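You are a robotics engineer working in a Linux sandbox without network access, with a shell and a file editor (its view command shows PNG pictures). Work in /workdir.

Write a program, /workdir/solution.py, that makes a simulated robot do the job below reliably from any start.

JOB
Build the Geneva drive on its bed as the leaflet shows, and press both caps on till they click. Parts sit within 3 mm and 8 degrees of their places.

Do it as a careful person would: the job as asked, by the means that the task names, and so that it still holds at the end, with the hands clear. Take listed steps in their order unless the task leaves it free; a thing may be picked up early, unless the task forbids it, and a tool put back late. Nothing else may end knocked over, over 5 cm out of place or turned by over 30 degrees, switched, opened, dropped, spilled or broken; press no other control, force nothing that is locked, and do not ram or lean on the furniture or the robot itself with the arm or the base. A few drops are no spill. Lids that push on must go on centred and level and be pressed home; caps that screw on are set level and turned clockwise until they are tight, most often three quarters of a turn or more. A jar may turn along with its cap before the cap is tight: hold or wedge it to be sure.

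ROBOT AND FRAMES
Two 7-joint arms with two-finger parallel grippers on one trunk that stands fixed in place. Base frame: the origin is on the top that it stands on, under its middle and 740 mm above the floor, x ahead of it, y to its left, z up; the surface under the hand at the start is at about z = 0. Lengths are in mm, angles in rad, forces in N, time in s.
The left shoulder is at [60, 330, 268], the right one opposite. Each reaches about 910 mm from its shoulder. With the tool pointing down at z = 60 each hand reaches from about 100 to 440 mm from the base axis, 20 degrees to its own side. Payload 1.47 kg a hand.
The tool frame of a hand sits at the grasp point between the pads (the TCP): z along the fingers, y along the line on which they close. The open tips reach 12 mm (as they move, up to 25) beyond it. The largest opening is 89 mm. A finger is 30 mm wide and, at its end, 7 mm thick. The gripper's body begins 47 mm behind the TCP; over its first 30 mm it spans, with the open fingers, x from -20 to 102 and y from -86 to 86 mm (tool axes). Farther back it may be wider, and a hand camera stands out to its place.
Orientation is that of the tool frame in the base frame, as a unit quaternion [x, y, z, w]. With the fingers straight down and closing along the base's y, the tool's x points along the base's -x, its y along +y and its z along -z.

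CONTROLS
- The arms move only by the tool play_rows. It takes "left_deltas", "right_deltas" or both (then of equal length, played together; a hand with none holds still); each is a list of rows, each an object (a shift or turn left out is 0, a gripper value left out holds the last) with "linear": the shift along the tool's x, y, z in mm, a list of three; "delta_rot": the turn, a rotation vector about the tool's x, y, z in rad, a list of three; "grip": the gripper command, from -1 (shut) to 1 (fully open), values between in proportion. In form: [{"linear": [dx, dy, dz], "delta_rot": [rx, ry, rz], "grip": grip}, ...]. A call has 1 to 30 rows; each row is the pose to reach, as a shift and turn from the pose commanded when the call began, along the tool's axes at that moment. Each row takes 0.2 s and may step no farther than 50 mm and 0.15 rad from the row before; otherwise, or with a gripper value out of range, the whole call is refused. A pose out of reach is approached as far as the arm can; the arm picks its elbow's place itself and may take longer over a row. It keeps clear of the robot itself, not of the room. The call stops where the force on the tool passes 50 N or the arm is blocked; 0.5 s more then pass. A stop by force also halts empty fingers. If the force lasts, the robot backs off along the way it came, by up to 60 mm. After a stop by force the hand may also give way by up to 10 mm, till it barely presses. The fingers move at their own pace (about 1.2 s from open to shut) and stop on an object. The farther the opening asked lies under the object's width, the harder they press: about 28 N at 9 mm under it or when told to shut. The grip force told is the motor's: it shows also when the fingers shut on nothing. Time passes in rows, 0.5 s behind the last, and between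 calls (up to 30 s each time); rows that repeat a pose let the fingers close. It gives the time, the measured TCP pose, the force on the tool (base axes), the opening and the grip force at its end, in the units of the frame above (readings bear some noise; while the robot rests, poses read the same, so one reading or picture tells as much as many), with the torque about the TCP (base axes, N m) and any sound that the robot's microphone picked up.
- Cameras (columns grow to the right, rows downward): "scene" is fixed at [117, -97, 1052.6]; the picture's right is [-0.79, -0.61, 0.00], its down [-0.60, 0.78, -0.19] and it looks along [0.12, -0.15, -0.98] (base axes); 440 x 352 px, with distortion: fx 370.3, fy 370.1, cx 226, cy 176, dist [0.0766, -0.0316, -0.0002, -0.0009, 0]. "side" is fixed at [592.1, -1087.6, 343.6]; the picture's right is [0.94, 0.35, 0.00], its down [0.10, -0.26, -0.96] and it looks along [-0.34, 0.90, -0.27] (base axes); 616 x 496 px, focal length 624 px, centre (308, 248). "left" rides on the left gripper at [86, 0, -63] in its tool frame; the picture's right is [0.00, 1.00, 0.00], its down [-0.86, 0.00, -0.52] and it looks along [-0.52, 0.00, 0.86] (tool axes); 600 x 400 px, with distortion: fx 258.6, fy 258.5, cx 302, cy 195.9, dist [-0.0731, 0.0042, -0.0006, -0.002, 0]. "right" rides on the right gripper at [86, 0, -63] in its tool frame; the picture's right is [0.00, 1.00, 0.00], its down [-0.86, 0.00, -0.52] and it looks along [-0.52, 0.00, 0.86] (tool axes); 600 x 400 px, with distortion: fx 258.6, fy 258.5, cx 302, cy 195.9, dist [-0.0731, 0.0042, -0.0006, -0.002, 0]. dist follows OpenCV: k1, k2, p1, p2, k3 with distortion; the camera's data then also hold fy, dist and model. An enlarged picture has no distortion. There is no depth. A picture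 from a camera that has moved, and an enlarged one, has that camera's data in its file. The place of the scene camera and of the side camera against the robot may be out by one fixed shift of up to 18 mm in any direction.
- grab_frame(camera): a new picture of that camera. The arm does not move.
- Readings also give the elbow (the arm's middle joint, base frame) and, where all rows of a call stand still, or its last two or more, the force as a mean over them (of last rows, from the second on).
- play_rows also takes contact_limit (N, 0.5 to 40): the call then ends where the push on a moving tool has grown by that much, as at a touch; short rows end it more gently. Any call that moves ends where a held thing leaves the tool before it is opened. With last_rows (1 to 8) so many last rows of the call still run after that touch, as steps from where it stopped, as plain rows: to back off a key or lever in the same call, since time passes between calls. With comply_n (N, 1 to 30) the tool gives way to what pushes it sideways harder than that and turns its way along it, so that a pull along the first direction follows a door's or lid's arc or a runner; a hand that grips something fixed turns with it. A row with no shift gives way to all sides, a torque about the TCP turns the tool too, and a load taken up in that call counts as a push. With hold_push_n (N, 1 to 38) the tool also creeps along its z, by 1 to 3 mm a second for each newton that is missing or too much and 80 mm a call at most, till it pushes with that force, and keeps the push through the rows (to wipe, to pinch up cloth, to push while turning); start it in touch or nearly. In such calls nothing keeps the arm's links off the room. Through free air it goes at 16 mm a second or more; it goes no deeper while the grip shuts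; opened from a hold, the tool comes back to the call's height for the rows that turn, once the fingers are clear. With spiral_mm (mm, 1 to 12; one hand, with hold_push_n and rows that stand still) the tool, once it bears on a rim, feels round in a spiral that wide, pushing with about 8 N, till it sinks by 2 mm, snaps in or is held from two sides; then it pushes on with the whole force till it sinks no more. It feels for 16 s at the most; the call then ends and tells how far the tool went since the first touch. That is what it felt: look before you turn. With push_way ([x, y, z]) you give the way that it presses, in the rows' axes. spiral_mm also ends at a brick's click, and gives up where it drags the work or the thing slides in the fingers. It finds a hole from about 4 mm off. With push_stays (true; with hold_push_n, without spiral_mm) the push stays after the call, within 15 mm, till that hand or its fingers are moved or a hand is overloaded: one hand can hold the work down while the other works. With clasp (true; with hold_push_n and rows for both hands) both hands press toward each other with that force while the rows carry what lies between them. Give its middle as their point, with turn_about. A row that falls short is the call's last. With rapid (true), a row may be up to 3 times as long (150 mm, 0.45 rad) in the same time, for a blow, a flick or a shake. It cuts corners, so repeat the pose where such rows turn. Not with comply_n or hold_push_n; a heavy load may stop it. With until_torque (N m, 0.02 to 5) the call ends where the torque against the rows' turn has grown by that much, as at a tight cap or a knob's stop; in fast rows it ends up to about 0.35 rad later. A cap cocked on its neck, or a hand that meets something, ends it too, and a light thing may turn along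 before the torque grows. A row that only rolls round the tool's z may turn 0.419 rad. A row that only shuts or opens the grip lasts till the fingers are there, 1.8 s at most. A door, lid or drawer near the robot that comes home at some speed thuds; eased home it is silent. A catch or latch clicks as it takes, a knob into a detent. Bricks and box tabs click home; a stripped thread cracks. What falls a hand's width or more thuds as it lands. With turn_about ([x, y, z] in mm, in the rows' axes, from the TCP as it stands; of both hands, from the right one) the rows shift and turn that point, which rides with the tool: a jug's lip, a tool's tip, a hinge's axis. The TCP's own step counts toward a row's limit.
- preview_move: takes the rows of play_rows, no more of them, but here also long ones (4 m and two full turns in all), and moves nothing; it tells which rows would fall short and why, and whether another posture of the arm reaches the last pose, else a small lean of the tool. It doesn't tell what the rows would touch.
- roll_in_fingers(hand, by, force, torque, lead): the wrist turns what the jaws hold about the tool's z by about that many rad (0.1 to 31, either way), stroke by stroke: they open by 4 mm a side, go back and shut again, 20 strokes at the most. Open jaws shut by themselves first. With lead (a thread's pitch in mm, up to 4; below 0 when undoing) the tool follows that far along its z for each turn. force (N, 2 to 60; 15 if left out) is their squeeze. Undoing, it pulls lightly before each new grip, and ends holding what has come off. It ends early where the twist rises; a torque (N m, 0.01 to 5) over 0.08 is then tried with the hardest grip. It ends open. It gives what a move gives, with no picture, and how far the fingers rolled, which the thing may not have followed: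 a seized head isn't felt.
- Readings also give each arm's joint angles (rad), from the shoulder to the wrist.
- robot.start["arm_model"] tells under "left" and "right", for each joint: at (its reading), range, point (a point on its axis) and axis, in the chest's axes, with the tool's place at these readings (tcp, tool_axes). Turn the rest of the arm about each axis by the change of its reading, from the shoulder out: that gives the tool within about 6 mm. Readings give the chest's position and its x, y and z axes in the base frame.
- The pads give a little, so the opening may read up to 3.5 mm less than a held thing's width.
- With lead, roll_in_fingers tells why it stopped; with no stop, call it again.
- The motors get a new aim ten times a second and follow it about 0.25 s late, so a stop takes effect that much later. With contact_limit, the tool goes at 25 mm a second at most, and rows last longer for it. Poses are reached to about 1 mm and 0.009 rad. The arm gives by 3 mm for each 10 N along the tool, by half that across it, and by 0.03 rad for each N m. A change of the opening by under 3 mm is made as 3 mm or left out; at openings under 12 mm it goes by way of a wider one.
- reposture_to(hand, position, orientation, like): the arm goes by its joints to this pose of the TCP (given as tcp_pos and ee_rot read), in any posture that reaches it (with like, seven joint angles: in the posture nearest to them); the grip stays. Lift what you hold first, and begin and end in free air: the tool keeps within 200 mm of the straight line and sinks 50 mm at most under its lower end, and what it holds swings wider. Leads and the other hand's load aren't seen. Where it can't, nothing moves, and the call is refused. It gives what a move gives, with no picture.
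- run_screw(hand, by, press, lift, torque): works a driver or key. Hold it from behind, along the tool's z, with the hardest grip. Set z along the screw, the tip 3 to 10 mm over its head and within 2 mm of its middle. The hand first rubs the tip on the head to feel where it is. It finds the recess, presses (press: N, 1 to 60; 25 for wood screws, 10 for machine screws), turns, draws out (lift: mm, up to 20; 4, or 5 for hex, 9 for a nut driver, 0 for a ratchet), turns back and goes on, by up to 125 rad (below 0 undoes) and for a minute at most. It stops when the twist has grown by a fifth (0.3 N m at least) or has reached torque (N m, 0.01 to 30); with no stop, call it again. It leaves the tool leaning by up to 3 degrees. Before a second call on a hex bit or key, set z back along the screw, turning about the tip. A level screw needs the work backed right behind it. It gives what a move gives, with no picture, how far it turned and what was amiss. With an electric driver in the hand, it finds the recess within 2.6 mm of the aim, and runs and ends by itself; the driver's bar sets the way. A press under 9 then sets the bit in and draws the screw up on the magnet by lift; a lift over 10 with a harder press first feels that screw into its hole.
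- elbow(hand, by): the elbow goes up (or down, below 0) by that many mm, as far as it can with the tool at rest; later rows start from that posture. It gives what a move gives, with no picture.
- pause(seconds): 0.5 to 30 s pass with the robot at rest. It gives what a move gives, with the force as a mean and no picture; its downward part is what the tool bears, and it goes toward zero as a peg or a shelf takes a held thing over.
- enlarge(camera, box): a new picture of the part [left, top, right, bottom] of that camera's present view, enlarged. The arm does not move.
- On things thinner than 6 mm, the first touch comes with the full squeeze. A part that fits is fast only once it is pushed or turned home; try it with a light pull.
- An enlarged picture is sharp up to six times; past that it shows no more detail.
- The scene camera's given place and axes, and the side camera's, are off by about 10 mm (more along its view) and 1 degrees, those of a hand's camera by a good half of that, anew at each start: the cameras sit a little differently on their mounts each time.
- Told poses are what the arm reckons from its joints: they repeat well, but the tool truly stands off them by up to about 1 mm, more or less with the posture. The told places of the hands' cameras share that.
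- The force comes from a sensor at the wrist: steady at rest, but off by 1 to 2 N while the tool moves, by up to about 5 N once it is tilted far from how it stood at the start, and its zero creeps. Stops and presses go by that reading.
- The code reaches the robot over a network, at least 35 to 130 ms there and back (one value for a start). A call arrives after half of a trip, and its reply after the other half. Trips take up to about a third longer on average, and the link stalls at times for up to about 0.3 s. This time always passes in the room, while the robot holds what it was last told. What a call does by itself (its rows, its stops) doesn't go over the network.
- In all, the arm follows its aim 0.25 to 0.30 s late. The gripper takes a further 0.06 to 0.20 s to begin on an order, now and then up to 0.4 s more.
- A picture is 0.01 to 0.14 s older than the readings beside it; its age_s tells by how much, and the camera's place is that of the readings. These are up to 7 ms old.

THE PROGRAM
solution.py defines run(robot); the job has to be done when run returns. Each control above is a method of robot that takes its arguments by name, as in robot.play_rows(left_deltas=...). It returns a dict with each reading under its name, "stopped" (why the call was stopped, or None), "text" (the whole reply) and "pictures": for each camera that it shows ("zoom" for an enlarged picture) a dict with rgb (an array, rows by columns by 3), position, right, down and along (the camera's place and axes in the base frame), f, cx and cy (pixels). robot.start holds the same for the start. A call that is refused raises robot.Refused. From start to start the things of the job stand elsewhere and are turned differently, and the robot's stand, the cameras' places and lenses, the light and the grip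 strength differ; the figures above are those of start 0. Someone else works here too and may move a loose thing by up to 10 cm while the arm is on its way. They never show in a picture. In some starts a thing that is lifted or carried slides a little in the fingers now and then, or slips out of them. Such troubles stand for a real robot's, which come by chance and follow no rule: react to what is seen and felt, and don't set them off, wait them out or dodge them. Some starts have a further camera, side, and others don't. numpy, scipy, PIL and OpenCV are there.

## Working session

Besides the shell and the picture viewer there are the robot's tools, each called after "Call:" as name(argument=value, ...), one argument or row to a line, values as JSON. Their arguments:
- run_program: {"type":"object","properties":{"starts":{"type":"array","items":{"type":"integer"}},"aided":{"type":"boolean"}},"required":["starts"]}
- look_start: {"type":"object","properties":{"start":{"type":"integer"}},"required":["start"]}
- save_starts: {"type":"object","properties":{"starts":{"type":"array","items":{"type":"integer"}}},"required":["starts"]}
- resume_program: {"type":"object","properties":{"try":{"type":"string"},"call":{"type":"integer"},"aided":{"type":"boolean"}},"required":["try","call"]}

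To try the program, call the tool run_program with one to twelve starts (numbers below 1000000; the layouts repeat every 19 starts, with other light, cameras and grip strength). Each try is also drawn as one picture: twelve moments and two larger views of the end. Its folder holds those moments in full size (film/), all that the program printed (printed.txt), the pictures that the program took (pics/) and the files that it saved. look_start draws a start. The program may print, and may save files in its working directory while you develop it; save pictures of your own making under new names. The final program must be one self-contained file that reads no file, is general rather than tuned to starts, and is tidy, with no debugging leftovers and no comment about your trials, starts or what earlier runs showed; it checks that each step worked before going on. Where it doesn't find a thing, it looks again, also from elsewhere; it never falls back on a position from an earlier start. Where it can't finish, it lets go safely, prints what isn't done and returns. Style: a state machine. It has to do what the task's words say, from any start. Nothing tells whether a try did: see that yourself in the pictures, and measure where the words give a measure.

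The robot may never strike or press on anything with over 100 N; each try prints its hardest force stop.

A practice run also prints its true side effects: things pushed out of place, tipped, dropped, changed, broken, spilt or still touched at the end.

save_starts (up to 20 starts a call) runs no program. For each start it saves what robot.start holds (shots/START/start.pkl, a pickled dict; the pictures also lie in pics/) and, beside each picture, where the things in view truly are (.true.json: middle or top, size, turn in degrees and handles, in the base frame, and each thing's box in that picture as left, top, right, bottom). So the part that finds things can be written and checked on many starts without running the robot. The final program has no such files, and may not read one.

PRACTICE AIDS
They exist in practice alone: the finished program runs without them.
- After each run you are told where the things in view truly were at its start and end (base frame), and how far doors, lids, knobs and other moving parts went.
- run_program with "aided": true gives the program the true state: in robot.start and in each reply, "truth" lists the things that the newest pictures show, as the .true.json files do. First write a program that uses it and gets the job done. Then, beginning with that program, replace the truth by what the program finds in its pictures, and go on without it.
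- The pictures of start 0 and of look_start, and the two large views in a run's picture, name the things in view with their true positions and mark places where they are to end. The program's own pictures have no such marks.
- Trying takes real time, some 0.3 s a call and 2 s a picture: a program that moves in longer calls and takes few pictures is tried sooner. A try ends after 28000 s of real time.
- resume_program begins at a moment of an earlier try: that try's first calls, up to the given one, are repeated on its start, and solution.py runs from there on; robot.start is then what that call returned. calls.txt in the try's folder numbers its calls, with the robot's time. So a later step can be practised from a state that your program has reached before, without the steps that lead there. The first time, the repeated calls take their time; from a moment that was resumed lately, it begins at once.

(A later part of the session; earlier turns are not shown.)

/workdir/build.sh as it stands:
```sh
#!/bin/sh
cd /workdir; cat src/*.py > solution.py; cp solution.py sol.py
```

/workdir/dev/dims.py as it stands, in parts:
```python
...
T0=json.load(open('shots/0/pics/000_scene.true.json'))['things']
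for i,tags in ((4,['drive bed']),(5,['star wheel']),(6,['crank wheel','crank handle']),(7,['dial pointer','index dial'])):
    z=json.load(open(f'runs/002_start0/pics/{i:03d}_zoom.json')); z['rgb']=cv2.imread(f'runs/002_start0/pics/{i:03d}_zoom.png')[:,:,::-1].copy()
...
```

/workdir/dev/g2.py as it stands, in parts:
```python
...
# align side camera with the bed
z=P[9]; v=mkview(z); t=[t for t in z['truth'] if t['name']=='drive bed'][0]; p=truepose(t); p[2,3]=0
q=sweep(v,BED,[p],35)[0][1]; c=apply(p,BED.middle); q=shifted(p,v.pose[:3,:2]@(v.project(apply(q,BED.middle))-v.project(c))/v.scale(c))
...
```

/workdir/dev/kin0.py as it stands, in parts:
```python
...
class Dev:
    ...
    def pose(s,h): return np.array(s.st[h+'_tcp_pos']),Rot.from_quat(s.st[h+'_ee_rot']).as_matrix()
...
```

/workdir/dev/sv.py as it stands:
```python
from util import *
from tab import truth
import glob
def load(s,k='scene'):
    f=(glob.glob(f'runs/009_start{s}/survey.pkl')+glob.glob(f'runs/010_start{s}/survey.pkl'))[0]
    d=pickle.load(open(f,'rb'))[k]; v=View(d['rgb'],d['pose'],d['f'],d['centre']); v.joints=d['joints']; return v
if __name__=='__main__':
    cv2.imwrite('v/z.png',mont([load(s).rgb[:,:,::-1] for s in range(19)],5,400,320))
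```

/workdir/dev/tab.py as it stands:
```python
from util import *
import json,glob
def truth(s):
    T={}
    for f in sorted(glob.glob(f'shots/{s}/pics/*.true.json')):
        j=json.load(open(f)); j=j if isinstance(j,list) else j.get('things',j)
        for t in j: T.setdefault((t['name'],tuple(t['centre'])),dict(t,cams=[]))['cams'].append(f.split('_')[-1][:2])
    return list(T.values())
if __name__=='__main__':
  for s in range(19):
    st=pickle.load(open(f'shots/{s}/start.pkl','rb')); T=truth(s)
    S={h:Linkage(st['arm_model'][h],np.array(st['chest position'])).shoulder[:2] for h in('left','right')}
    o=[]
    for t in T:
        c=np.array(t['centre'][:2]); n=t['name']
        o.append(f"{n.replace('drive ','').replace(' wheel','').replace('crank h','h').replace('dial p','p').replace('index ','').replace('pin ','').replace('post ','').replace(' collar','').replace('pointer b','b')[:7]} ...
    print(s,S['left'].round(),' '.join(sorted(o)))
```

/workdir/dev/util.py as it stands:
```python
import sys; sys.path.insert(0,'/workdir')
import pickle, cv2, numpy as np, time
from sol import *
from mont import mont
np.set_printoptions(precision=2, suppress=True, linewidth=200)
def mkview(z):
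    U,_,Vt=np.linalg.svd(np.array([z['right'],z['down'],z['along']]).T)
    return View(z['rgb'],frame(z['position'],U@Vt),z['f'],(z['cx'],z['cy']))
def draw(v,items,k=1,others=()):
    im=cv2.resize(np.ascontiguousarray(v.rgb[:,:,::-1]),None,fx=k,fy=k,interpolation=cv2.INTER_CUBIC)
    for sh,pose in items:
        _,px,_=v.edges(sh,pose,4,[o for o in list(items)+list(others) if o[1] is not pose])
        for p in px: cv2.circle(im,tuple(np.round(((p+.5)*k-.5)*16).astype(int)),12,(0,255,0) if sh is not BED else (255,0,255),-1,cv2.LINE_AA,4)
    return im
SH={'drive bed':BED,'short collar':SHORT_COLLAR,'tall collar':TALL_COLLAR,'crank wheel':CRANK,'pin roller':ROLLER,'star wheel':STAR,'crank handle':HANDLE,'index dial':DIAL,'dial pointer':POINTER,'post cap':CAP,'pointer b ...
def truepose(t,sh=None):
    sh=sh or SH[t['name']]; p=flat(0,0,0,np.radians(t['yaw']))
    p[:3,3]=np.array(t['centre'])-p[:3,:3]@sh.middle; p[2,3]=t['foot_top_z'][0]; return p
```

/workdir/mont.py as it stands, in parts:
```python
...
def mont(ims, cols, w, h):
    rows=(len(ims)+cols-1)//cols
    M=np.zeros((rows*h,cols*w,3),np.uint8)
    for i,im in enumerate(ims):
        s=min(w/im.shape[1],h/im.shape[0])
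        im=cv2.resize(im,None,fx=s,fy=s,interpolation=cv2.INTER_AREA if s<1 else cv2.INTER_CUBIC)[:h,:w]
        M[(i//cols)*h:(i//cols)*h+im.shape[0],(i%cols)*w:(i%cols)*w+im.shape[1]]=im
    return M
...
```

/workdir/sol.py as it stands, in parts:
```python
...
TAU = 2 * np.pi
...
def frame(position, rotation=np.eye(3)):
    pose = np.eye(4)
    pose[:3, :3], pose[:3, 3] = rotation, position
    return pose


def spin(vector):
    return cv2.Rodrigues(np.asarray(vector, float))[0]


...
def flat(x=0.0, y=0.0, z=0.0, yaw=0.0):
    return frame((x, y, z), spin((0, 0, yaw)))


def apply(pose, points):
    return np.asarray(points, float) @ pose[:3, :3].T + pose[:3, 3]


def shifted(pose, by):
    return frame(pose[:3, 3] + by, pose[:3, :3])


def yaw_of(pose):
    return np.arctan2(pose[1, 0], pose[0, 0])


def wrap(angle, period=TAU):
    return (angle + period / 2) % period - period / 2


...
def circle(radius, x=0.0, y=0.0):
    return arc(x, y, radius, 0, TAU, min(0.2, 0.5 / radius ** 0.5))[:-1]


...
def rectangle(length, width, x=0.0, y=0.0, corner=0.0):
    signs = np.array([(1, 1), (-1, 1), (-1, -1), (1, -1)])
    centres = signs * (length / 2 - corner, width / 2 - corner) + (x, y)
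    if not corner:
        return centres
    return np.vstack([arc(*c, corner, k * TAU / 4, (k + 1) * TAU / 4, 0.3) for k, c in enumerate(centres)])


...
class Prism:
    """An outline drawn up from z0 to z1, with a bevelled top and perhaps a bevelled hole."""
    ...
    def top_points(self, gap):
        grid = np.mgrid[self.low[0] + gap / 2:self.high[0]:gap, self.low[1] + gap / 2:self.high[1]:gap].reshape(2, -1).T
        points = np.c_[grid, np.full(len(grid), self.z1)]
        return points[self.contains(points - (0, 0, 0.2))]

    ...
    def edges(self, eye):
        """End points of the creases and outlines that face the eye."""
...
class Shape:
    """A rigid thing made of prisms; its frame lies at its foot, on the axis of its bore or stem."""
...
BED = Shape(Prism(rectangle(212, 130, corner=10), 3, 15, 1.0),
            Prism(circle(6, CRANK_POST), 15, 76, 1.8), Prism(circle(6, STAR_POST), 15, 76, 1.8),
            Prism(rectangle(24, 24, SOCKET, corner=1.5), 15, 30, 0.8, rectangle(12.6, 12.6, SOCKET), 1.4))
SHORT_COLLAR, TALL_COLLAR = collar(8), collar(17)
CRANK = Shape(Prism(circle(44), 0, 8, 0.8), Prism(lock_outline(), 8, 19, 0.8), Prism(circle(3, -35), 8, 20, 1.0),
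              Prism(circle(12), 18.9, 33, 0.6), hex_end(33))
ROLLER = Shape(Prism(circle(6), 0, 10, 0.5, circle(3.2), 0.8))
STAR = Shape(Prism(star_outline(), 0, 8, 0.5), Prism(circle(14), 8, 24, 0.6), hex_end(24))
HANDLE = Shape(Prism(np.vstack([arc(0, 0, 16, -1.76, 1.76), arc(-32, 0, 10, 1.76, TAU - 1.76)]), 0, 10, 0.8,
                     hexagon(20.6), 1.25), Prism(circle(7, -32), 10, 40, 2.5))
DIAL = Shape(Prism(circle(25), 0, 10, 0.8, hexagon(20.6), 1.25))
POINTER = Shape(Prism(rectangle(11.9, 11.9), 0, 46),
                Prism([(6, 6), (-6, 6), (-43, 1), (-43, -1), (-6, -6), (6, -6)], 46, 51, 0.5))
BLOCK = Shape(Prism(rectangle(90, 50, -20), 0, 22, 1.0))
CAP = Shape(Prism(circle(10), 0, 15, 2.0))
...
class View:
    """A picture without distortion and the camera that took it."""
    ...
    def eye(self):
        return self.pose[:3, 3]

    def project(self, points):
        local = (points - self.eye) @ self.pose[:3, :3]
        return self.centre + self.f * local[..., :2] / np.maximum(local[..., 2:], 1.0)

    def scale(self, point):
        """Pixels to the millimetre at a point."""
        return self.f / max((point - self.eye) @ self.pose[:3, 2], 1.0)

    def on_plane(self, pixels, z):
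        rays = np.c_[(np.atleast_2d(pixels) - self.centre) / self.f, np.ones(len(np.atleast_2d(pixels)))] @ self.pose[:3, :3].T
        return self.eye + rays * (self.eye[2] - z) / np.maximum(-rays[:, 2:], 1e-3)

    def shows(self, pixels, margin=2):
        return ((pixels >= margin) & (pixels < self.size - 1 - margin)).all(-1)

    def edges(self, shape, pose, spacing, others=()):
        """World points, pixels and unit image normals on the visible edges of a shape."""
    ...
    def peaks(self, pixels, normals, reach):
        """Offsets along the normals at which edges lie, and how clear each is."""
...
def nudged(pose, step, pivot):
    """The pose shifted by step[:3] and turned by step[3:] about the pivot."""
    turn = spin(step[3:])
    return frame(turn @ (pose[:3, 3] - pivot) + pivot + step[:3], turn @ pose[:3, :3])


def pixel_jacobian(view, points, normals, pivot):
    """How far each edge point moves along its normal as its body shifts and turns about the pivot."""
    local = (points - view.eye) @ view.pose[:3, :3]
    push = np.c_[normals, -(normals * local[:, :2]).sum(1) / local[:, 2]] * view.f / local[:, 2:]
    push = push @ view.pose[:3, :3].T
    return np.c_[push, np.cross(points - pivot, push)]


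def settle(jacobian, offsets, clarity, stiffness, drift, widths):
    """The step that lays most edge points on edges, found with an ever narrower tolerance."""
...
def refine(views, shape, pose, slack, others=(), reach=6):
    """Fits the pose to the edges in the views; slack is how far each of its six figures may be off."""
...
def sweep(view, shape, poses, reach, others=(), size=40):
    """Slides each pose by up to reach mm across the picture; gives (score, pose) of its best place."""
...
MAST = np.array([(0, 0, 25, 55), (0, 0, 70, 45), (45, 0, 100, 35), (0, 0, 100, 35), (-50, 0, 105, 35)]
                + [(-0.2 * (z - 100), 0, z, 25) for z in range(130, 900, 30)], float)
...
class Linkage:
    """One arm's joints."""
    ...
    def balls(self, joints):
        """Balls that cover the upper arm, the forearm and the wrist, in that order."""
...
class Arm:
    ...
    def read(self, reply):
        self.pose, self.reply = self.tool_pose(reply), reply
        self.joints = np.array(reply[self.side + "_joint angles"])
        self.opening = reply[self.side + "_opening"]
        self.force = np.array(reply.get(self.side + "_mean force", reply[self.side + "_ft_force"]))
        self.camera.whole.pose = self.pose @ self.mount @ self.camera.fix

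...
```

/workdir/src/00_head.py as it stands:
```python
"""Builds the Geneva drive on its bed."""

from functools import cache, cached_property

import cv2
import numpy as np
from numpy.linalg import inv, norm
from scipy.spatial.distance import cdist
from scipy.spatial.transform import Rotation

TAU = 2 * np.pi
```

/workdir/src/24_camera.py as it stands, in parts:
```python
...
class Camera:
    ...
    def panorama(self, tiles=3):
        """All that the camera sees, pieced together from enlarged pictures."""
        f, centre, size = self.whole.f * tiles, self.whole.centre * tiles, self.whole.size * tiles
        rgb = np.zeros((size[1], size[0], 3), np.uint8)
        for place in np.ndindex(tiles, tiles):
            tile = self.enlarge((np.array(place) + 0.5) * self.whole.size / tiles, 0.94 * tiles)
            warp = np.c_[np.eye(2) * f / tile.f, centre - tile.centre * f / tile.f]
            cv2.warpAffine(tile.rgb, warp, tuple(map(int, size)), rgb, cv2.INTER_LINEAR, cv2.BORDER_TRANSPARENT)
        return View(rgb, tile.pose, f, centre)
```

View /workdir/v/z.png

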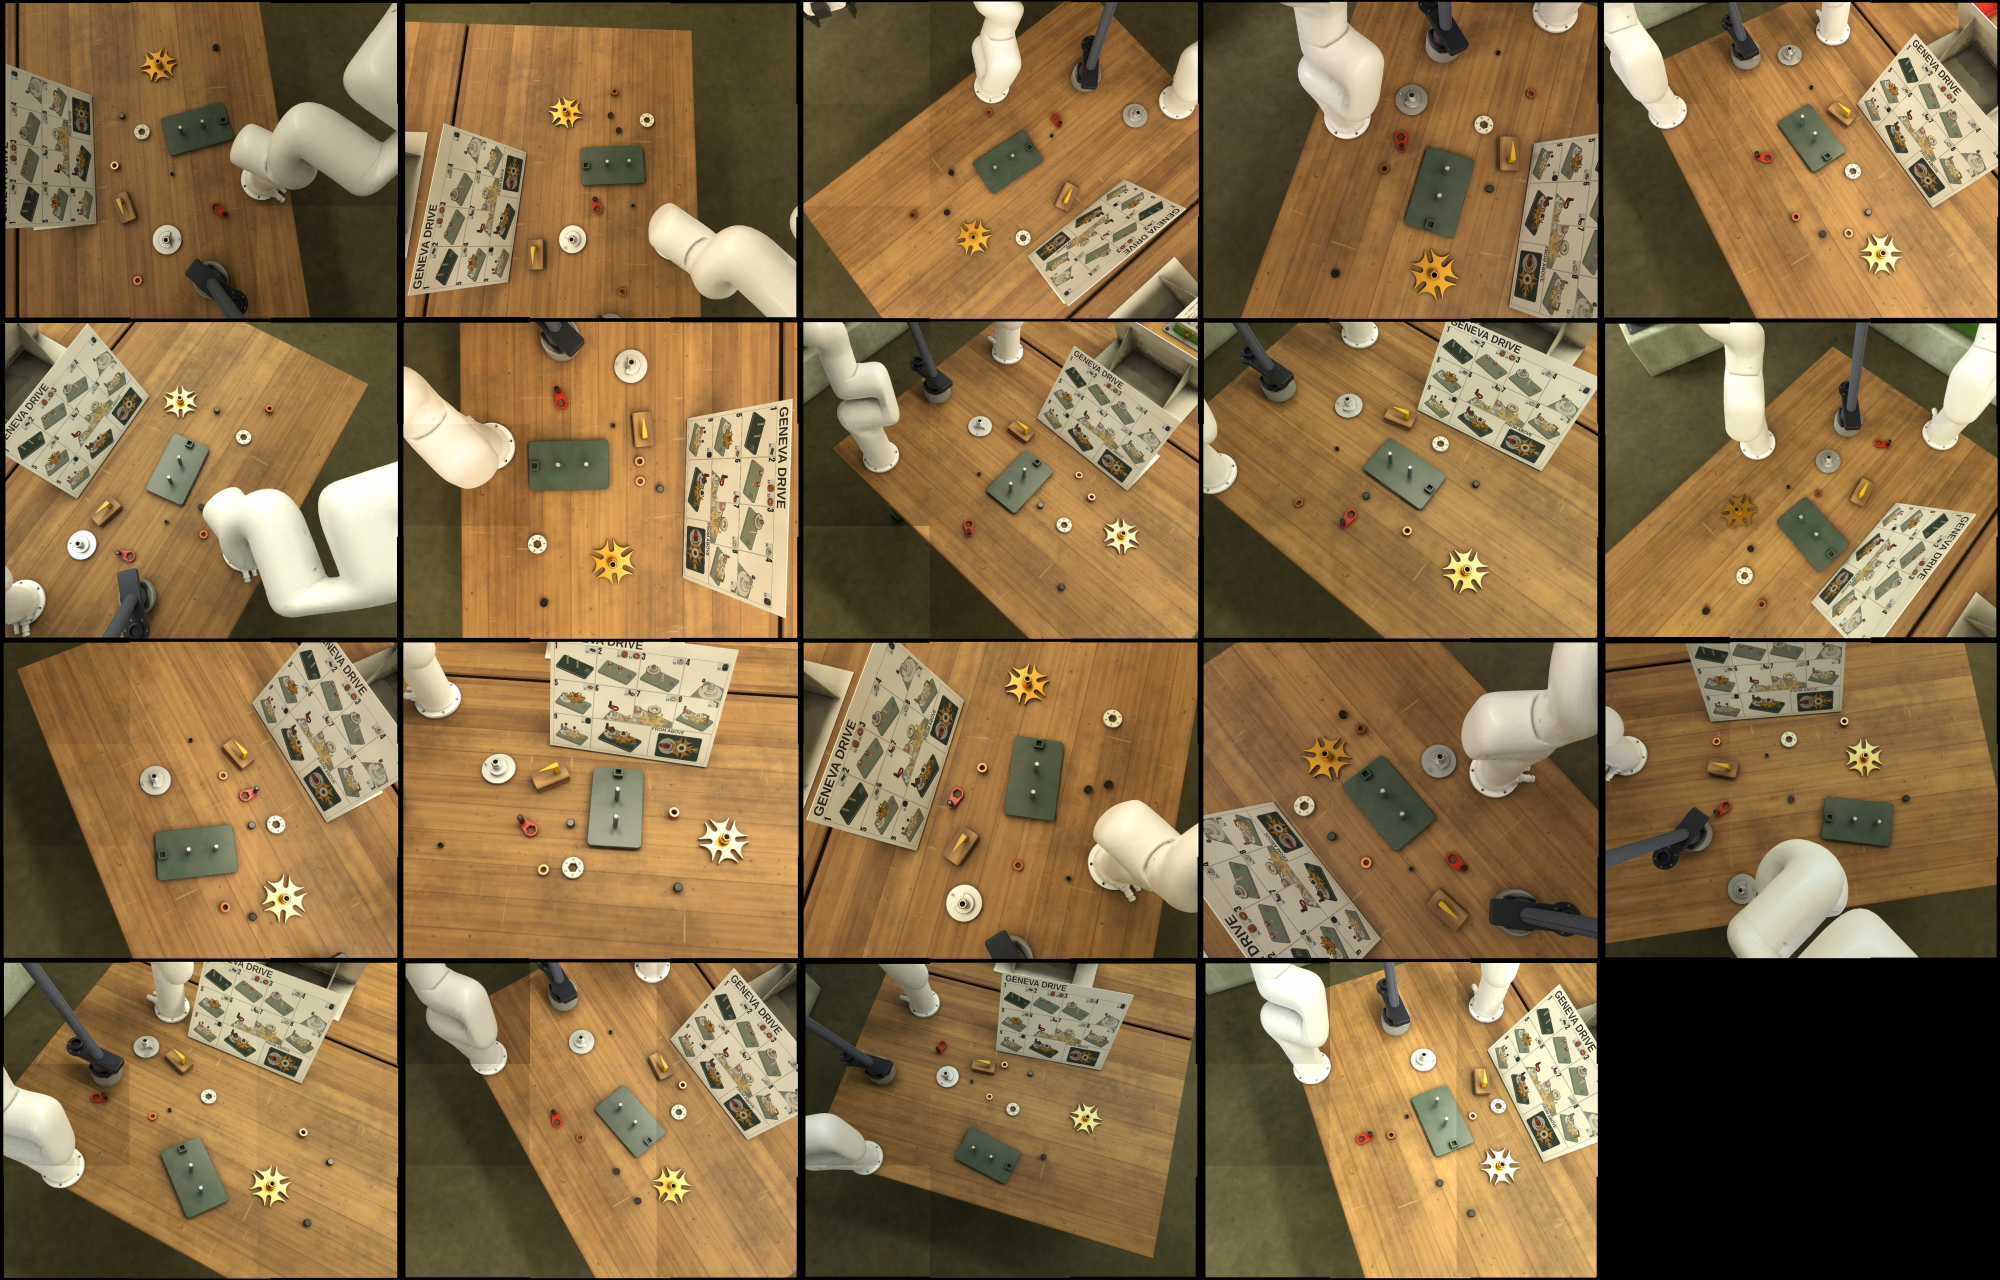

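```bash
cd /workdir; cat > dev/lf.py <<'E'
from sv import *
from scipy.optimize import least_squares
# correct camera by truth, then fit the leaflet board
ims=[]
for s in (1,2,5,6,7,17):
    v=load(s); T=truth(s)
    t=[t for t in T if t['name']=='drive bed'][0]; p=truepose(t); p[2,3]=0
    q=sweep(v,BED,[p],50)[0][1]; q=refine([v],BED,q,[10,10,1,.001,.001,.03]); v.pose=p@inv(q)@v.pose
    items=[(BED,p)]+[(SH[t['name']],truepose(t)) for t in T if t['name'] in('star wheel','index dial')]
    cam=v.pose.copy()
    for it in range(3):
        rows=[]
        for sh,po in items:
            pts,px,n=v.edges(sh,po,4); rows.append((pixel_jacobian(v,pts,n,np.zeros(3)),*v.peaks(px,n,6)))
        st=settle(*map(np.concatenate,zip(*rows)),np.diag(1/np.array([15,15,15,.02,.02,.02])**2),np.zeros(6),np.geomspace(3,.7,8))
        v.pose=inv(nudged(np.eye(4),st,np.zeros(3)))@v.pose
    t=[t for t in T if t['name']=='leaflet'][0]; L=flat(*t['centre'][:2],0,np.radians(t['yaw']))
    best=[]
    for lean in np.radians(np.arange(20,42,1.5)):
        for y0 in (-100,-96,-92,-88,-84):
            B=Shape(Prism(rectangle(420,264/np.cos(lean),0,132/np.cos(lean)),-2,0)); po=L@frame((0,y0,0),spin((np.pi/2-lean,0,0)))
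            _,px,n=v.edges(B,po,4); o,c=v.peaks(px,n,4); best.append(((c*(abs(o)<2.5)).max(1).mean(),np.degrees(lean),y0,B,po))
    best.sort(key=lambda b:-b[0]); print(s,t['size'],[np.round(b[:3],2) for b in best[:3]])
    ims.append(draw(v,[best[0][3:]]))
cv2.imwrite('v/z.png',mont(ims,3,660,528))
E
python3 dev/lf.py
```

```text
1 [420.0, 193.0, 265.0] [array([  0.78,  29.  , -96.  ]), array([   0.74,   24.5 , -100.  ]), array([  0.72,  23.  , -92.  ])]
2 [420.0, 193.0, 265.0] [array([  0.81,  32.  , -96.  ]), array([  0.81,  26.  , -96.  ]), array([  0.8,  29. , -92. ])]
5 [420.0, 193.0, 265.0] [array([   0.82,   30.5 , -100.  ]), array([  0.74,  29.  , -92.  ]), array([  0.73,  27.5 , -84.  ])]
6 [420.0, 193.0, 265.0] [array([   0.76,   30.5 , -100.  ]), array([  0.72,  29.  , -92.  ]), array([  0.68,  41.  , -96.  ])]
7 [420.0, 193.0, 265.0] [array([   0.93,   30.5 , -100.  ]), array([  0.93,  29.  , -92.  ]), array([  0.8,  27.5, -84. ])]
17 [420.0, 193.0, 265.0] [array([   0.94,   30.5 , -100.  ]), array([  0.92,  29.  , -92.  ]), array([  0.76,  23.  , -92.  ])]
```

```bash
cd /workdir; cat >> src/15_parts.py <<'E'
LEAFLET = Shape(Prism(rectangle(420, 305, 0, 152.5), -3, 0))
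LEAFLET_LEAN = frame((0, 0, 0), spin((TAU / 6, 0, 0)))
E
python3 - <<'E'
s=open('/workdir/src/24_camera.py').read()
old=s[s.index("            warp = np.c_"):s.index("        return View(rgb, tile.pose")]
new='''            warp = np.c_[np.eye(2) * f / tile.f, centre - tile.centre * f / tile.f]
            piece = cv2.warpAffine(tile.rgb + np.float32(1), warp, rgb.shape[1::-1], borderValue=(np.nan,) * 3)
            shared = np.isfinite(piece + rgb).all(2)
            gain = np.median(rgb[shared] / piece[shared]) if shared.any() else 1
            rgb = np.where(np.isfinite(rgb), rgb, piece * gain)
'''
s=s.replace(old,new).replace("rgb = np.zeros((size[1], size[0], 3), np.uint8)","rgb = np.full((size[1], size[0], 3), np.nan, np.float32)").replace("return View(rgb, tile.pose","return View(np.nan_to_num(rgb), tile.pose")
open('/workdir/src/24_camera.py','w').write(s)
E
cat > src/26_find.py <<'E'


class Chart:
    """A picture laid flat on the bench, telling where the bench's wood is covered by something else."""

    CELL, CORNER, SIZE = 2.0, np.array([-250.0, -850.0]), (700, 800)

    def __init__(self, view, blockers):
        self.view = view
        tone = cv2.GaussianBlur(np.log(view.rgb.astype(np.float32) + 6), (0, 0), 1.2)
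        tint = np.dstack([tone[..., 0] - tone[..., 1], tone[..., 1] - tone[..., 2], tone.mean(2)])
        self.seen = (view.rgb.max(2) > 0).astype(np.uint8)
        for ball in blockers[(blockers[:, :3] - view.eye) @ view.pose[:3, 2] > blockers[:, 3]]:
            cv2.circle(self.seen, tuple(view.project(ball[:3]).astype(int).tolist()), int(ball[3] * view.scale(ball[:3])), 0, -1)
        warm = (tint[..., 0] > 0.2) & (tint[..., 1] > 0.2)
        wood = warm & (norm(tint[..., :2] - np.median(tint[warm, :2], axis=0), axis=2) < 0.15) if warm.any() else warm
        small = cv2.resize(np.dstack([tint, np.ones_like(wood)]) * wood[..., None], None, fx=0.125, fy=0.125, interpolation=cv2.INTER_AREA)
        small = cv2.GaussianBlur(small, (0, 0), 5) + 0.02 * small.mean((0, 1)) + 1e-9
        self.tint = tint - cv2.resize(small[..., :3] / small[..., 3:], tint.shape[1::-1])
        self.odd = np.clip(norm(self.tint / (0.14, 0.22, 0.38), axis=2) - 0.7, 0, 1).astype(np.float32)

    def flatten(self, image, z):
        """The image over the chart's cells, at a height."""
        cells = np.array([(0, 0), (1, 0), (0, 1), (1, 1)], np.float32) * self.view.size.min() / 8 + self.view.size / 2
        places = (self.view.on_plane(cells, z)[:, :2] - self.CORNER) / self.CELL
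        warp = cv2.getPerspectiveTransform(cells.astype(np.float32), places.astype(np.float32))
        image = cv2.GaussianBlur(image.astype(np.float32), (0, 0), 0.8)
        ahead = (np.dstack([self.cells(), np.full(self.SIZE[::-1], z)]) - self.view.eye) @ self.view.pose[:3, 2] > 0
        return cv2.warpPerspective(image, warp, self.SIZE) * ahead

    def cells(self):
        return np.dstack(np.meshgrid(*map(np.arange, self.SIZE))) * self.CELL + self.CORNER

    def cover(self, shape, pose):
        """Takes what a thing covers out of the search."""
        outline = cv2.convexHull(self.view.project(apply(pose, shape.corners)).clip(-1e4, 1e4).astype(np.int32))
        cv2.fillConvexPoly(self.seen, outline, 0)
        cv2.polylines(self.seen, [outline], True, 0, 7)

    def spots(self, inner, outer, z, count):
        """Places where a patch of that size stands out from the wood round it, best first."""
        seen = self.flatten(self.seen, z)
        odd = self.flatten(self.odd * self.seen, z)
        reach = int(outer / self.CELL) + 5
        distance = np.hypot(*np.mgrid[-reach:reach + 1, -reach:reach + 1]) * self.CELL
        disc, ring = (distance <= inner) * 1.0, ((distance > outer + 2) & (distance <= outer + 10)) * 1.0
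        stand = cv2.filter2D(odd, -1, disc / disc.sum()) - 1.5 * cv2.filter2D(odd + 0.3 * (1 - seen), -1, ring / ring.sum())
        for _ in range(count):
            _, best, _, at = cv2.minMaxLoc(stand)
            if best < 0.08:
                return
            yield np.array(at) * self.CELL + self.CORNER, best
            cv2.circle(stand, at, reach, 0, -1)

    def sample(self, image, points, outside=0.0):
        pixels = self.view.project(points)
        u, v = np.moveaxis(np.clip(pixels, 0, self.view.size - 1).astype(int), -1, 0)
        return np.where(self.view.shows(pixels) & (self.seen[v, u] > 0), image[v, u], outside)

    def leaflet(self):
        """The best fit of a board of paper that stands on the wood, as (score, pose of its lower edge)."""
        paper = cv2.GaussianBlur(np.where((self.tint[..., 0] < -0.15) & (self.tint[..., 2] > -0.1), 1.0, self.odd - 1), (0, 0), 3)
        face = apply(LEAFLET_LEAN, [(x, y, 0) for x in np.linspace(-198, 198, 7) for y in (12, 100, 200, 290)])
        beside = np.vstack([apply(LEAFLET_LEAN, [(x, y, 0) for x in (-226, 226) for y in (10, 50, 90, 130)]),
                            [(x, -16, 0) for x in np.linspace(-190, 190, 8)]])
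        places, yaws = self.cells()[::10, ::10].reshape(-1, 2), np.arange(0, TAU, 0.1)
        places = places[self.sample(paper, np.c_[places, np.zeros(len(places))], -1) > -0.9]
        for _ in range(2):
            scores = [self.sample(paper, apply(flat(yaw=yaw), face) + np.c_[places, 0 * places[:, 0]][:, None]).mean(1)
                      - self.sample(paper, apply(flat(yaw=yaw), beside) + np.c_[places, 0 * places[:, 0]][:, None]).mean(1)
                      for yaw in yaws]
            k, n = np.unravel_index(np.argmax(scores), np.shape(scores))
            best = scores[k][n], flat(*places[n], 0, yaws[k])
            places, yaws = places[n] + np.mgrid[-20:21:4, -20:21:4].reshape(2, -1).T, yaws[k] + np.arange(-0.1, 0.11, 0.02)
        return best
E
./build.sh; cat > dev/det.py <<'E'
from sv import *
import sys
def blockers(s,v):
    st=pickle.load(open(f'shots/{s}/start.pkl','rb')); B=[MAST]
    for h in('left','right'):
        L=Linkage(st['arm_model'][h],np.array(st['chest position'])); B+= [L.column,L.balls(v.joints[h])]
    return np.vstack(B)
if __name__=='__main__':
  ims=[]
  for s in range(19):
    v=load(s); T=truth(s); t0=time.time(); c=Chart(v,blockers(s,v)); t1=time.time(); sc,p=c.leaflet(); t2=time.time()
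    t=[t for t in T if t['name']=='leaflet'][0]; L=flat(*t['centre'][:2],0,np.radians(t['yaw']))@flat(0,-96)
    print(s,round(sc,2),(p-L)[:2,3],round(np.degrees(wrap(yaw_of(p)-yaw_of(L))),1),round(t1-t0,2),round(t2-t1,2))
    c.cover(LEAFLET,p@LEAFLET_LEAN)
    if s in(0,5,9,15,16,18): ims.append(np.dstack([c.odd*255,c.odd*255*c.seen,c.odd*255*c.seen]).astype(np.uint8))
  cv2.imwrite('v/z.png',mont(ims,3,660,528))
E
python3 dev/det.py
```

```text
0 1.62 [-0.94  8.69] -1.2 0.28 0.25
1 1.81 [-16.66  20.24] -0.3 0.2 0.29
2 1.83 [ -6.79 -19.53] 1.0 0.19 0.35
3 1.37 [-0.29 -0.46] -0.3 0.19 0.21
4 1.85 [-10.  -7.] -1.1 0.19 0.37
5 1.86 [  4.47 -17.79] -0.7 0.22 0.29
6 1.81 [12.21 22.47] -0.2 0.19 0.23
7 1.88 [6.35 7.94] -0.3 0.2 0.45
8 1.9 [  2.3  -10.72] -1.3 0.2 0.32
9 1.86 [ 4.06 10.69] -0.0 0.22 0.35
10 1.81 [-8.32 10.01] 1.2 0.19 0.25
11 1.92 [-13.63  -4.37] 0.2 0.2 0.21
12 1.85 [ 11.06 -24.31] 1.1 0.2 0.21
13 1.6 [ -4.31 -17.94] -0.9 0.2 0.15
14 1.7 [-20.66  12.24] -1.5 0.21 0.18
15 1.75 [  2.32 -25.01] -1.0 0.18 0.24
16 1.76 [-14.02   7.87] 0.4 0.16 0.34
17 1.85 [ 2.3  13.77] 0.6 0.17 0.37
18 1.73 [ 16.35 -12.06] 0.9 0.17 0.32
```

View /workdir/v/z.png

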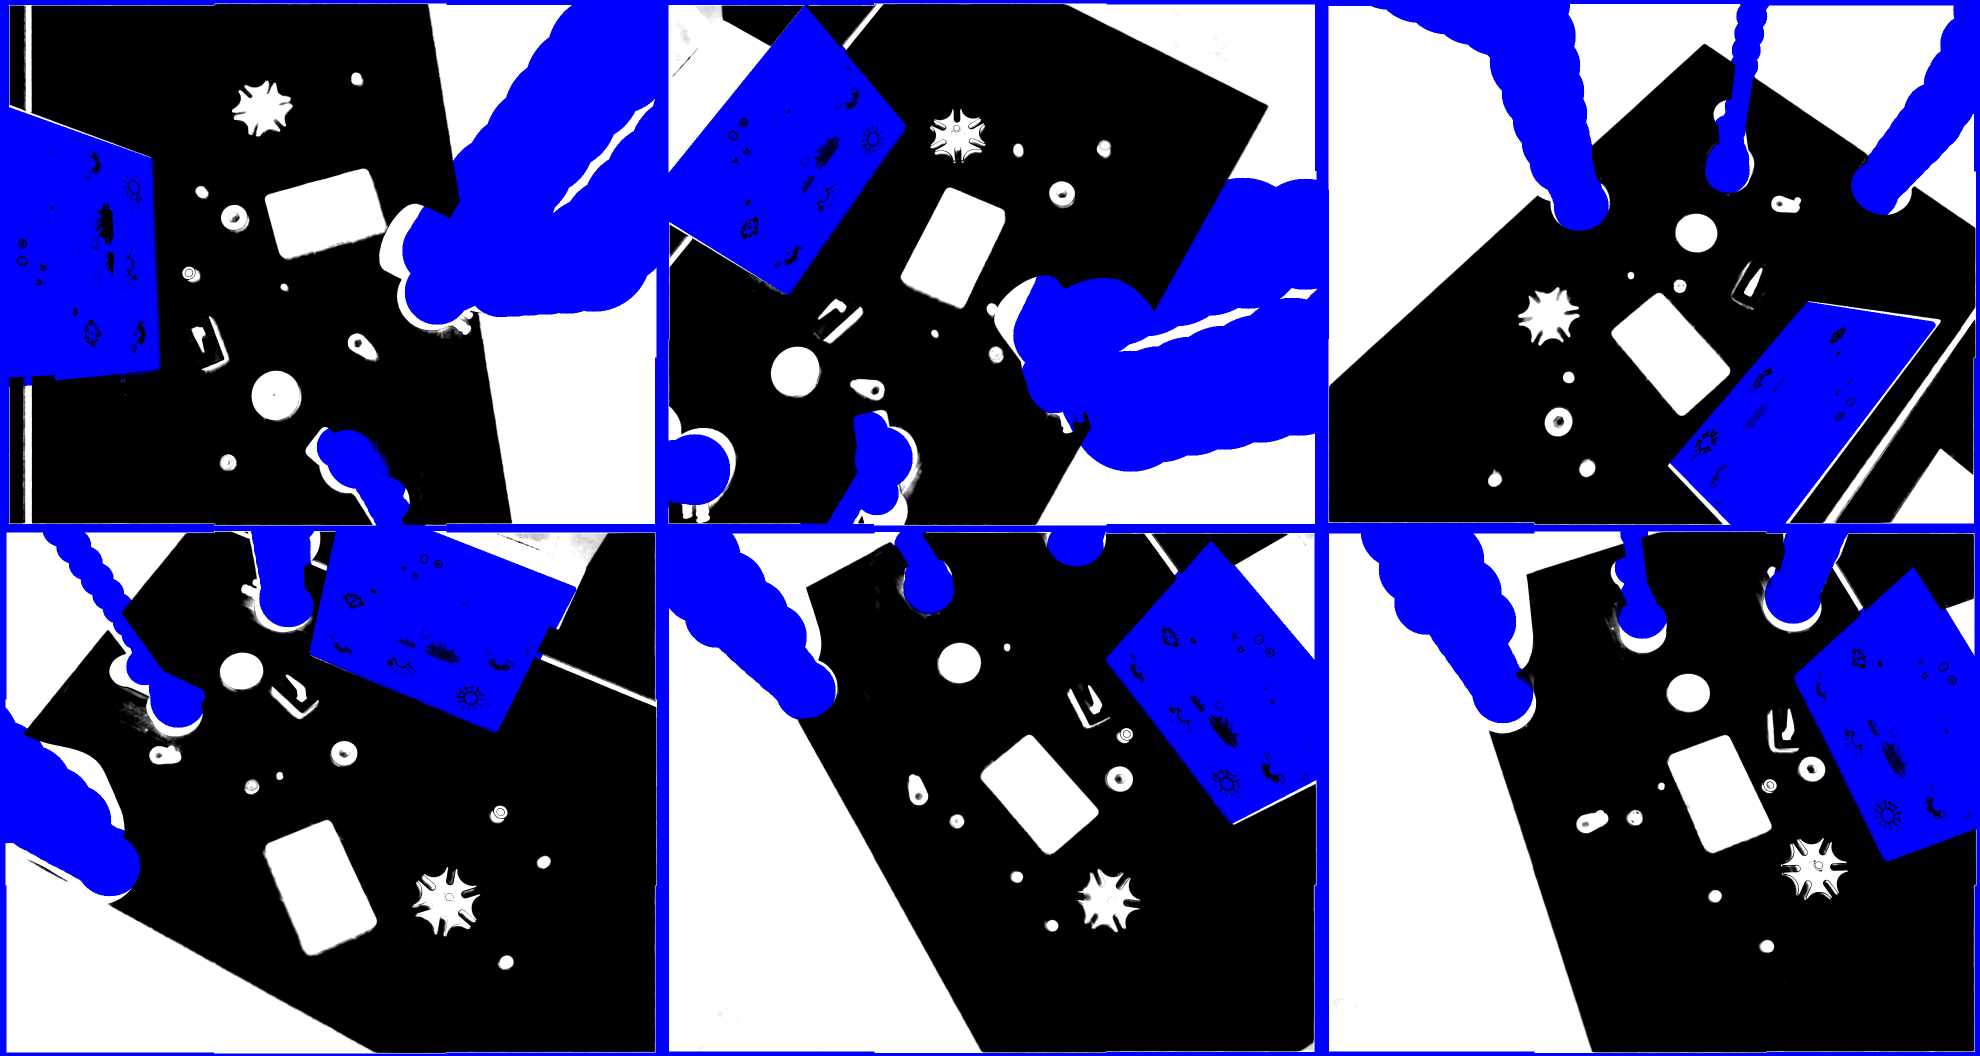

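```bash
cd /workdir; cat > src/17_kinds.py <<'E'


@dataclass(frozen=True)
class Grip:
    """Where the jaws may close on a part, in its own frame."""

    width: float
    low: float
    high: float
    yaws: tuple = tuple(np.arange(24) * TAU / 24)
    x: float = 0.0


@dataclass(frozen=True, eq=False)
class Kind:
    """A kind of part: how it looks from above, where it belongs on the bed, and how it is held."""

    name: str
    shape: Shape
    spot: tuple             # radii of a patch that it covers and of one that covers it
    period: float = 0.0     # the least turn that leaves it looking the same; 0 if it is round
    grips: tuple = ()
    rest: float = 0.0       # the height of its foot before it is fitted

    def turns(self, step):
        return np.arange(0, self.period, step) if self.period else np.zeros(1)


BED_KIND = Kind("bed", BED, (60, 122), TAU)
STAR_KIND = Kind("star wheel", STAR, (32, 61), TAU / 6, (Grip(28, 8, 24),))
CRANK_KIND = Kind("crank wheel", CRANK, (38, 46), TAU, (Grip(24, 19, 33),))
DIAL_KIND = Kind("dial", DIAL, (24, 27), TAU / 6, (Grip(50, 0, 10),))
HANDLE_KIND = Kind("handle", HANDLE, (15, 34), TAU, (Grip(32, 0, 10, (0, np.pi)), Grip(14, 16, 38, x=-32)))
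POINTER_KIND = Kind("pointer", POINTER, (14, 28), TAU, (Grip(12, 33, 51, (0, np.pi)),), rest=8)
TALL_KIND = Kind("tall collar", TALL_COLLAR, (12, 17), 0, (Grip(26, 1, 17),))
SHORT_KIND = Kind("short collar", SHORT_COLLAR, (12, 15), 0, (Grip(26, 0, 8),))
CAP_KIND = Kind("cap", CAP, (9, 13), 0, (Grip(20, 1, 13),))
ROLLER_KIND = Kind("roller", ROLLER, (5, 8), 0, (Grip(12, 1, 10),))
E
sed -i 's/^from functools/from dataclasses import dataclass\nfrom functools/' src/00_head.py
cat >> src/26_find.py <<'E'

    def outline_match(self, shape, pose):
        """How well the shape's outline agrees with what stands out from the wood, 1 at best."""
        mask = np.zeros(self.seen.shape, np.uint8)
        for prism in shape.prisms:
            rings = [self.view.project(apply(pose, np.c_[prism.outline, np.full(len(prism.outline), z)])) for z in (prism.z0, prism.z1)]
            for polygon in rings + list(np.stack(rings + [np.roll(ring, 1, 0) for ring in rings[::-1]], 1)):
                cv2.fillPoly(mask, [np.round(polygon * 4).clip(-1e5, 1e5).astype(np.int32)], 1, shift=2)
        away = cv2.distanceTransform(1 - mask, cv2.DIST_L2, 3) / self.view.scale(pose[:3, 3])
        inside, around = mask > 0, (away > 2.5) & (away < 8)
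        return (self.odd * self.seen)[inside].sum() / max(inside.sum(), 1) - self.odd[around].sum() / max(around.sum(), 1)

    def candidates(self, kind, count=4):
        """Likely poses of a kind of part, as (score, pose), best first."""
        found = []
        for place, stand in self.spots(*kind.spot, kind.rest + 0.8 * kind.shape.middle[2], count):
            poses = [flat(*place, kind.rest, yaw) @ flat(*-kind.shape.middle[:2]) for yaw in kind.turns(0.07)]
            edges, pose = sweep(self.view, kind.shape, poses, 3 + 0.6 * (kind.spot[1] - kind.spot[0]))[0]
            found.append((edges, self.outline_match(kind.shape, pose), stand, pose))
        return sorted(found, key=lambda item: -item[0]-item[1])
E
./build.sh; cat > dev/det2.py <<'E'
from det import *
NM={'bed':'drive bed','star wheel':'star wheel','crank wheel':'crank wheel','dial':'index dial','handle':'crank handle','pointer':'dial pointer','tall collar':'tall collar','short collar':'short collar','cap':'post cap','roller':'pin roller'}
K=[BED_KIND,STAR_KIND,CRANK_KIND,DIAL_KIND,HANDLE_KIND,POINTER_KIND,TALL_KIND,SHORT_KIND,CAP_KIND,ROLLER_KIND]
cam=sys.argv[1]; R={k.name:([],[],[]) for k in K}
for s in range(19):
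    v=load(s,cam); T=truth(s); t0=time.time(); c=Chart(v,blockers(s,v)); sc,p=c.leaflet()
    if sc>1: c.cover(LEAFLET,p@LEAFLET_LEAN)
    for k in K:
        tt=[t for t in T if t['name']==NM[k.name] or ('collar' in k.name and 'collar' in t['name'])]
        hit=0; C=c.candidates(k)
        for e,o,st,p in C:
            m=apply(p,k.shape.middle); t=min(tt,key=lambda t:norm(m[:2]-t['centre'][:2]))
            dy=abs(wrap(yaw_of(p)-np.radians(t['yaw'])-np.pi*(k in(CRANK_KIND,HANDLE_KIND)),k.period)) if k.period else 0
            if norm(m[:2]-t['centre'][:2])<38:
                if t['name']==NM[k.name]: R[k.name][0].append((round(e,2),round(o,2),s,round(dy,2))); hit+=1
                if k is not TALL_KIND: c.cover(k.shape,p); c.cover(BLOCK,shifted(p,(0,0,-8))) if k is POINTER_KIND else 0
            else: R[k.name][1].append((round(e,2),round(o,2),s))
        if hit<1+(k is CAP_KIND): R[k.name][2].append(s)
print(time.time()-t0)
f=lambda L:' '.join(f'{a[0]:.2f}/{a[1]:.2f}@{a[2]}' for a in L)
for n,(g,b,m) in R.items():
    print(n,'missed',m,'yaw bad',[(a[2],float(a[3])) for a in g if a[3]>.15],'\n  good low',f(sorted(g,key=lambda a:a[0]+a[1])[:5]),'\n  bad high',f(sorted(b,key=lambda a:-a[0]-a[1])[:5]))
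E
python3 dev/det2.py scene
```

```text
5.192132472991943
bed missed [] yaw bad [] 
  good low 0.74/0.55@14 0.68/0.65@12 0.64/0.73@9 0.68/0.72@6 0.77/0.67@17 
  bad high 0.45/0.54@2 0.47/0.36@18 0.42/0.34@4 0.38/0.36@14 0.42/0.21@6
star wheel missed [12] yaw bad [] 
  good low 0.63/0.87@9 0.70/0.83@0 0.73/0.81@8 0.73/0.81@11 0.70/0.84@15 
  bad high 0.71/0.82@12 0.25/0.64@12 0.25/0.62@1 0.22/0.65@6 0.20/0.65@11
crank wheel missed [] yaw bad [(7, 2.09), (10, 0.95), (17, 2.03)] 
  good low 0.60/0.63@14 0.61/0.92@15 0.62/0.92@18 0.62/0.93@3 0.63/0.93@4 
  bad high 0.45/0.30@2 0.37/0.32@9 0.35/0.34@11 0.32/0.37@12 0.37/0.32@17
dial missed [12] yaw bad [] 
  good low 0.84/0.85@11 0.85/0.84@18 0.87/0.84@0 0.85/0.87@5 0.87/0.85@14 
  bad high 0.80/0.84@12 0.39/0.62@17 0.39/0.56@2 0.35/0.60@15 0.34/0.56@11
handle missed [] yaw bad [] 
  good low 0.68/0.80@7 0.73/0.78@12 0.73/0.83@11 0.69/0.89@14 0.74/0.86@0 
  bad high 0.39/0.55@12 0.43/0.45@1 0.36/0.50@5 0.43/0.43@12 0.40/0.45@9
pointer missed [0, 1, 2, 3, 6, 9, 12, 13, 14, 15, 16, 18] yaw bad [] 
  good low 0.56/0.72@11 0.67/0.81@17 0.62/0.88@4 0.63/0.87@7 0.66/0.88@8 
  bad high 0.37/0.53@12 0.34/0.48@16 0.31/0.50@9 0.33/0.47@4 0.33/0.46@13
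tall collar missed [12] yaw bad [] 
  good low 0.89/0.44@6 0.84/0.64@17 0.84/0.67@0 0.85/0.66@8 0.89/0.62@10 
  bad high 0.65/0.67@16 0.62/0.67@17 0.60/0.68@6 0.63/0.63@2 0.61/0.65@4
short collar missed [6] yaw bad [] 
  good low 0.86/0.42@10 0.83/0.51@4 0.83/0.60@7 0.82/0.64@14 0.90/0.57@17 
  bad high 0.68/0.68@17 0.58/0.78@14 0.67/0.69@16 0.59/0.76@6 0.54/0.81@12
cap missed [5] yaw bad [] 
  good low 0.74/0.80@5 0.79/0.78@7 0.73/0.85@17 0.79/0.82@0 0.77/0.85@15 
  bad high 0.77/0.58@0 0.49/0.77@2 0.76/0.44@6 0.45/0.73@1 0.39/0.78@3
roller missed [] yaw bad [] 
  good low 0.70/0.87@5 0.72/0.86@2 0.72/0.87@7 0.73/0.87@0 0.73/0.88@14 
  bad high 0.59/0.70@9 0.41/0.68@14 0.38/0.70@2 0.39/0.64@18 0.38/0.64@18
```

```bash
cd /workdir; cat > dev/det3.py <<'E'
from det import *
R={}
for cam in('scene','right'):
  for s in range(19):
    v=load(s,cam); T=truth(s); c=Chart(v,blockers(s,v))
    for t in T:
        if t['name'] not in('post cap','pin roller','short collar','tall collar','dial pointer','crank handle'): continue
        sh=SH[t['name']]; p=truepose(t)
        if t['name']=='crank handle': p=p@flat(*sh.middle[:2])@flat(yaw=np.pi)@flat(*-sh.middle[:2])
        if not c.sample(c.seen,apply(p,sh.middle)[None])[0]: continue
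        e,p=sweep(v,sh,[p],42 if cam=='scene' else 18)[0]
        if e<.55: continue
        top=sh.prisms[-1 if 'pointer' in t['name'] else 0].top_points(1.0); pts=apply(p,top)
        R.setdefault(t['name'],[]).append([np.median(c.sample(c.tint[...,k],pts)) for k in range(3)])
for n,a in R.items(): a=np.array(a); print(n,len(a),'\n',np.percentile(a,[0,10,50,90,100],axis=0).T)
E
python3 dev/det3.py
```

```text
short collar 34 
 [[-0.2  -0.1   0.21  0.24  0.26]
 [-0.32 -0.11  0.12  0.17  0.23]
 [-0.53 -0.48 -0.05  0.4   0.48]]
tall collar 32 
 [[-0.24 -0.2   0.2   0.25  0.26]
 [-0.3  -0.25  0.11  0.18  0.22]
 [-0.56 -0.46  0.04  0.53  0.68]]
pin roller 37 
 [[-0.18 -0.15 -0.1  -0.04  0.01]
 [-0.35 -0.3  -0.25 -0.14 -0.04]
 [-1.06 -0.99 -0.79 -0.48 -0.37]]
crank handle 38 
 [[ 0.24  0.36  0.77  0.9   0.95]
 [-0.32 -0.29 -0.17 -0.11 -0.1 ]
 [-0.6  -0.57 -0.39 -0.09  0.2 ]]
dial pointer 31 
 [[-0.3  -0.18 -0.1  -0.09 -0.08]
 [ 0.16  0.27  0.5   0.79  1.14]
 [ 0.11  0.26  0.35  0.43  0.5 ]]
post cap 64 
 [[-0.27 -0.25 -0.23 -0.22 -0.17]
 [-0.4  -0.37 -0.34 -0.31 -0.26]
 [-1.15 -1.09 -0.77  0.01  0.24]]
```

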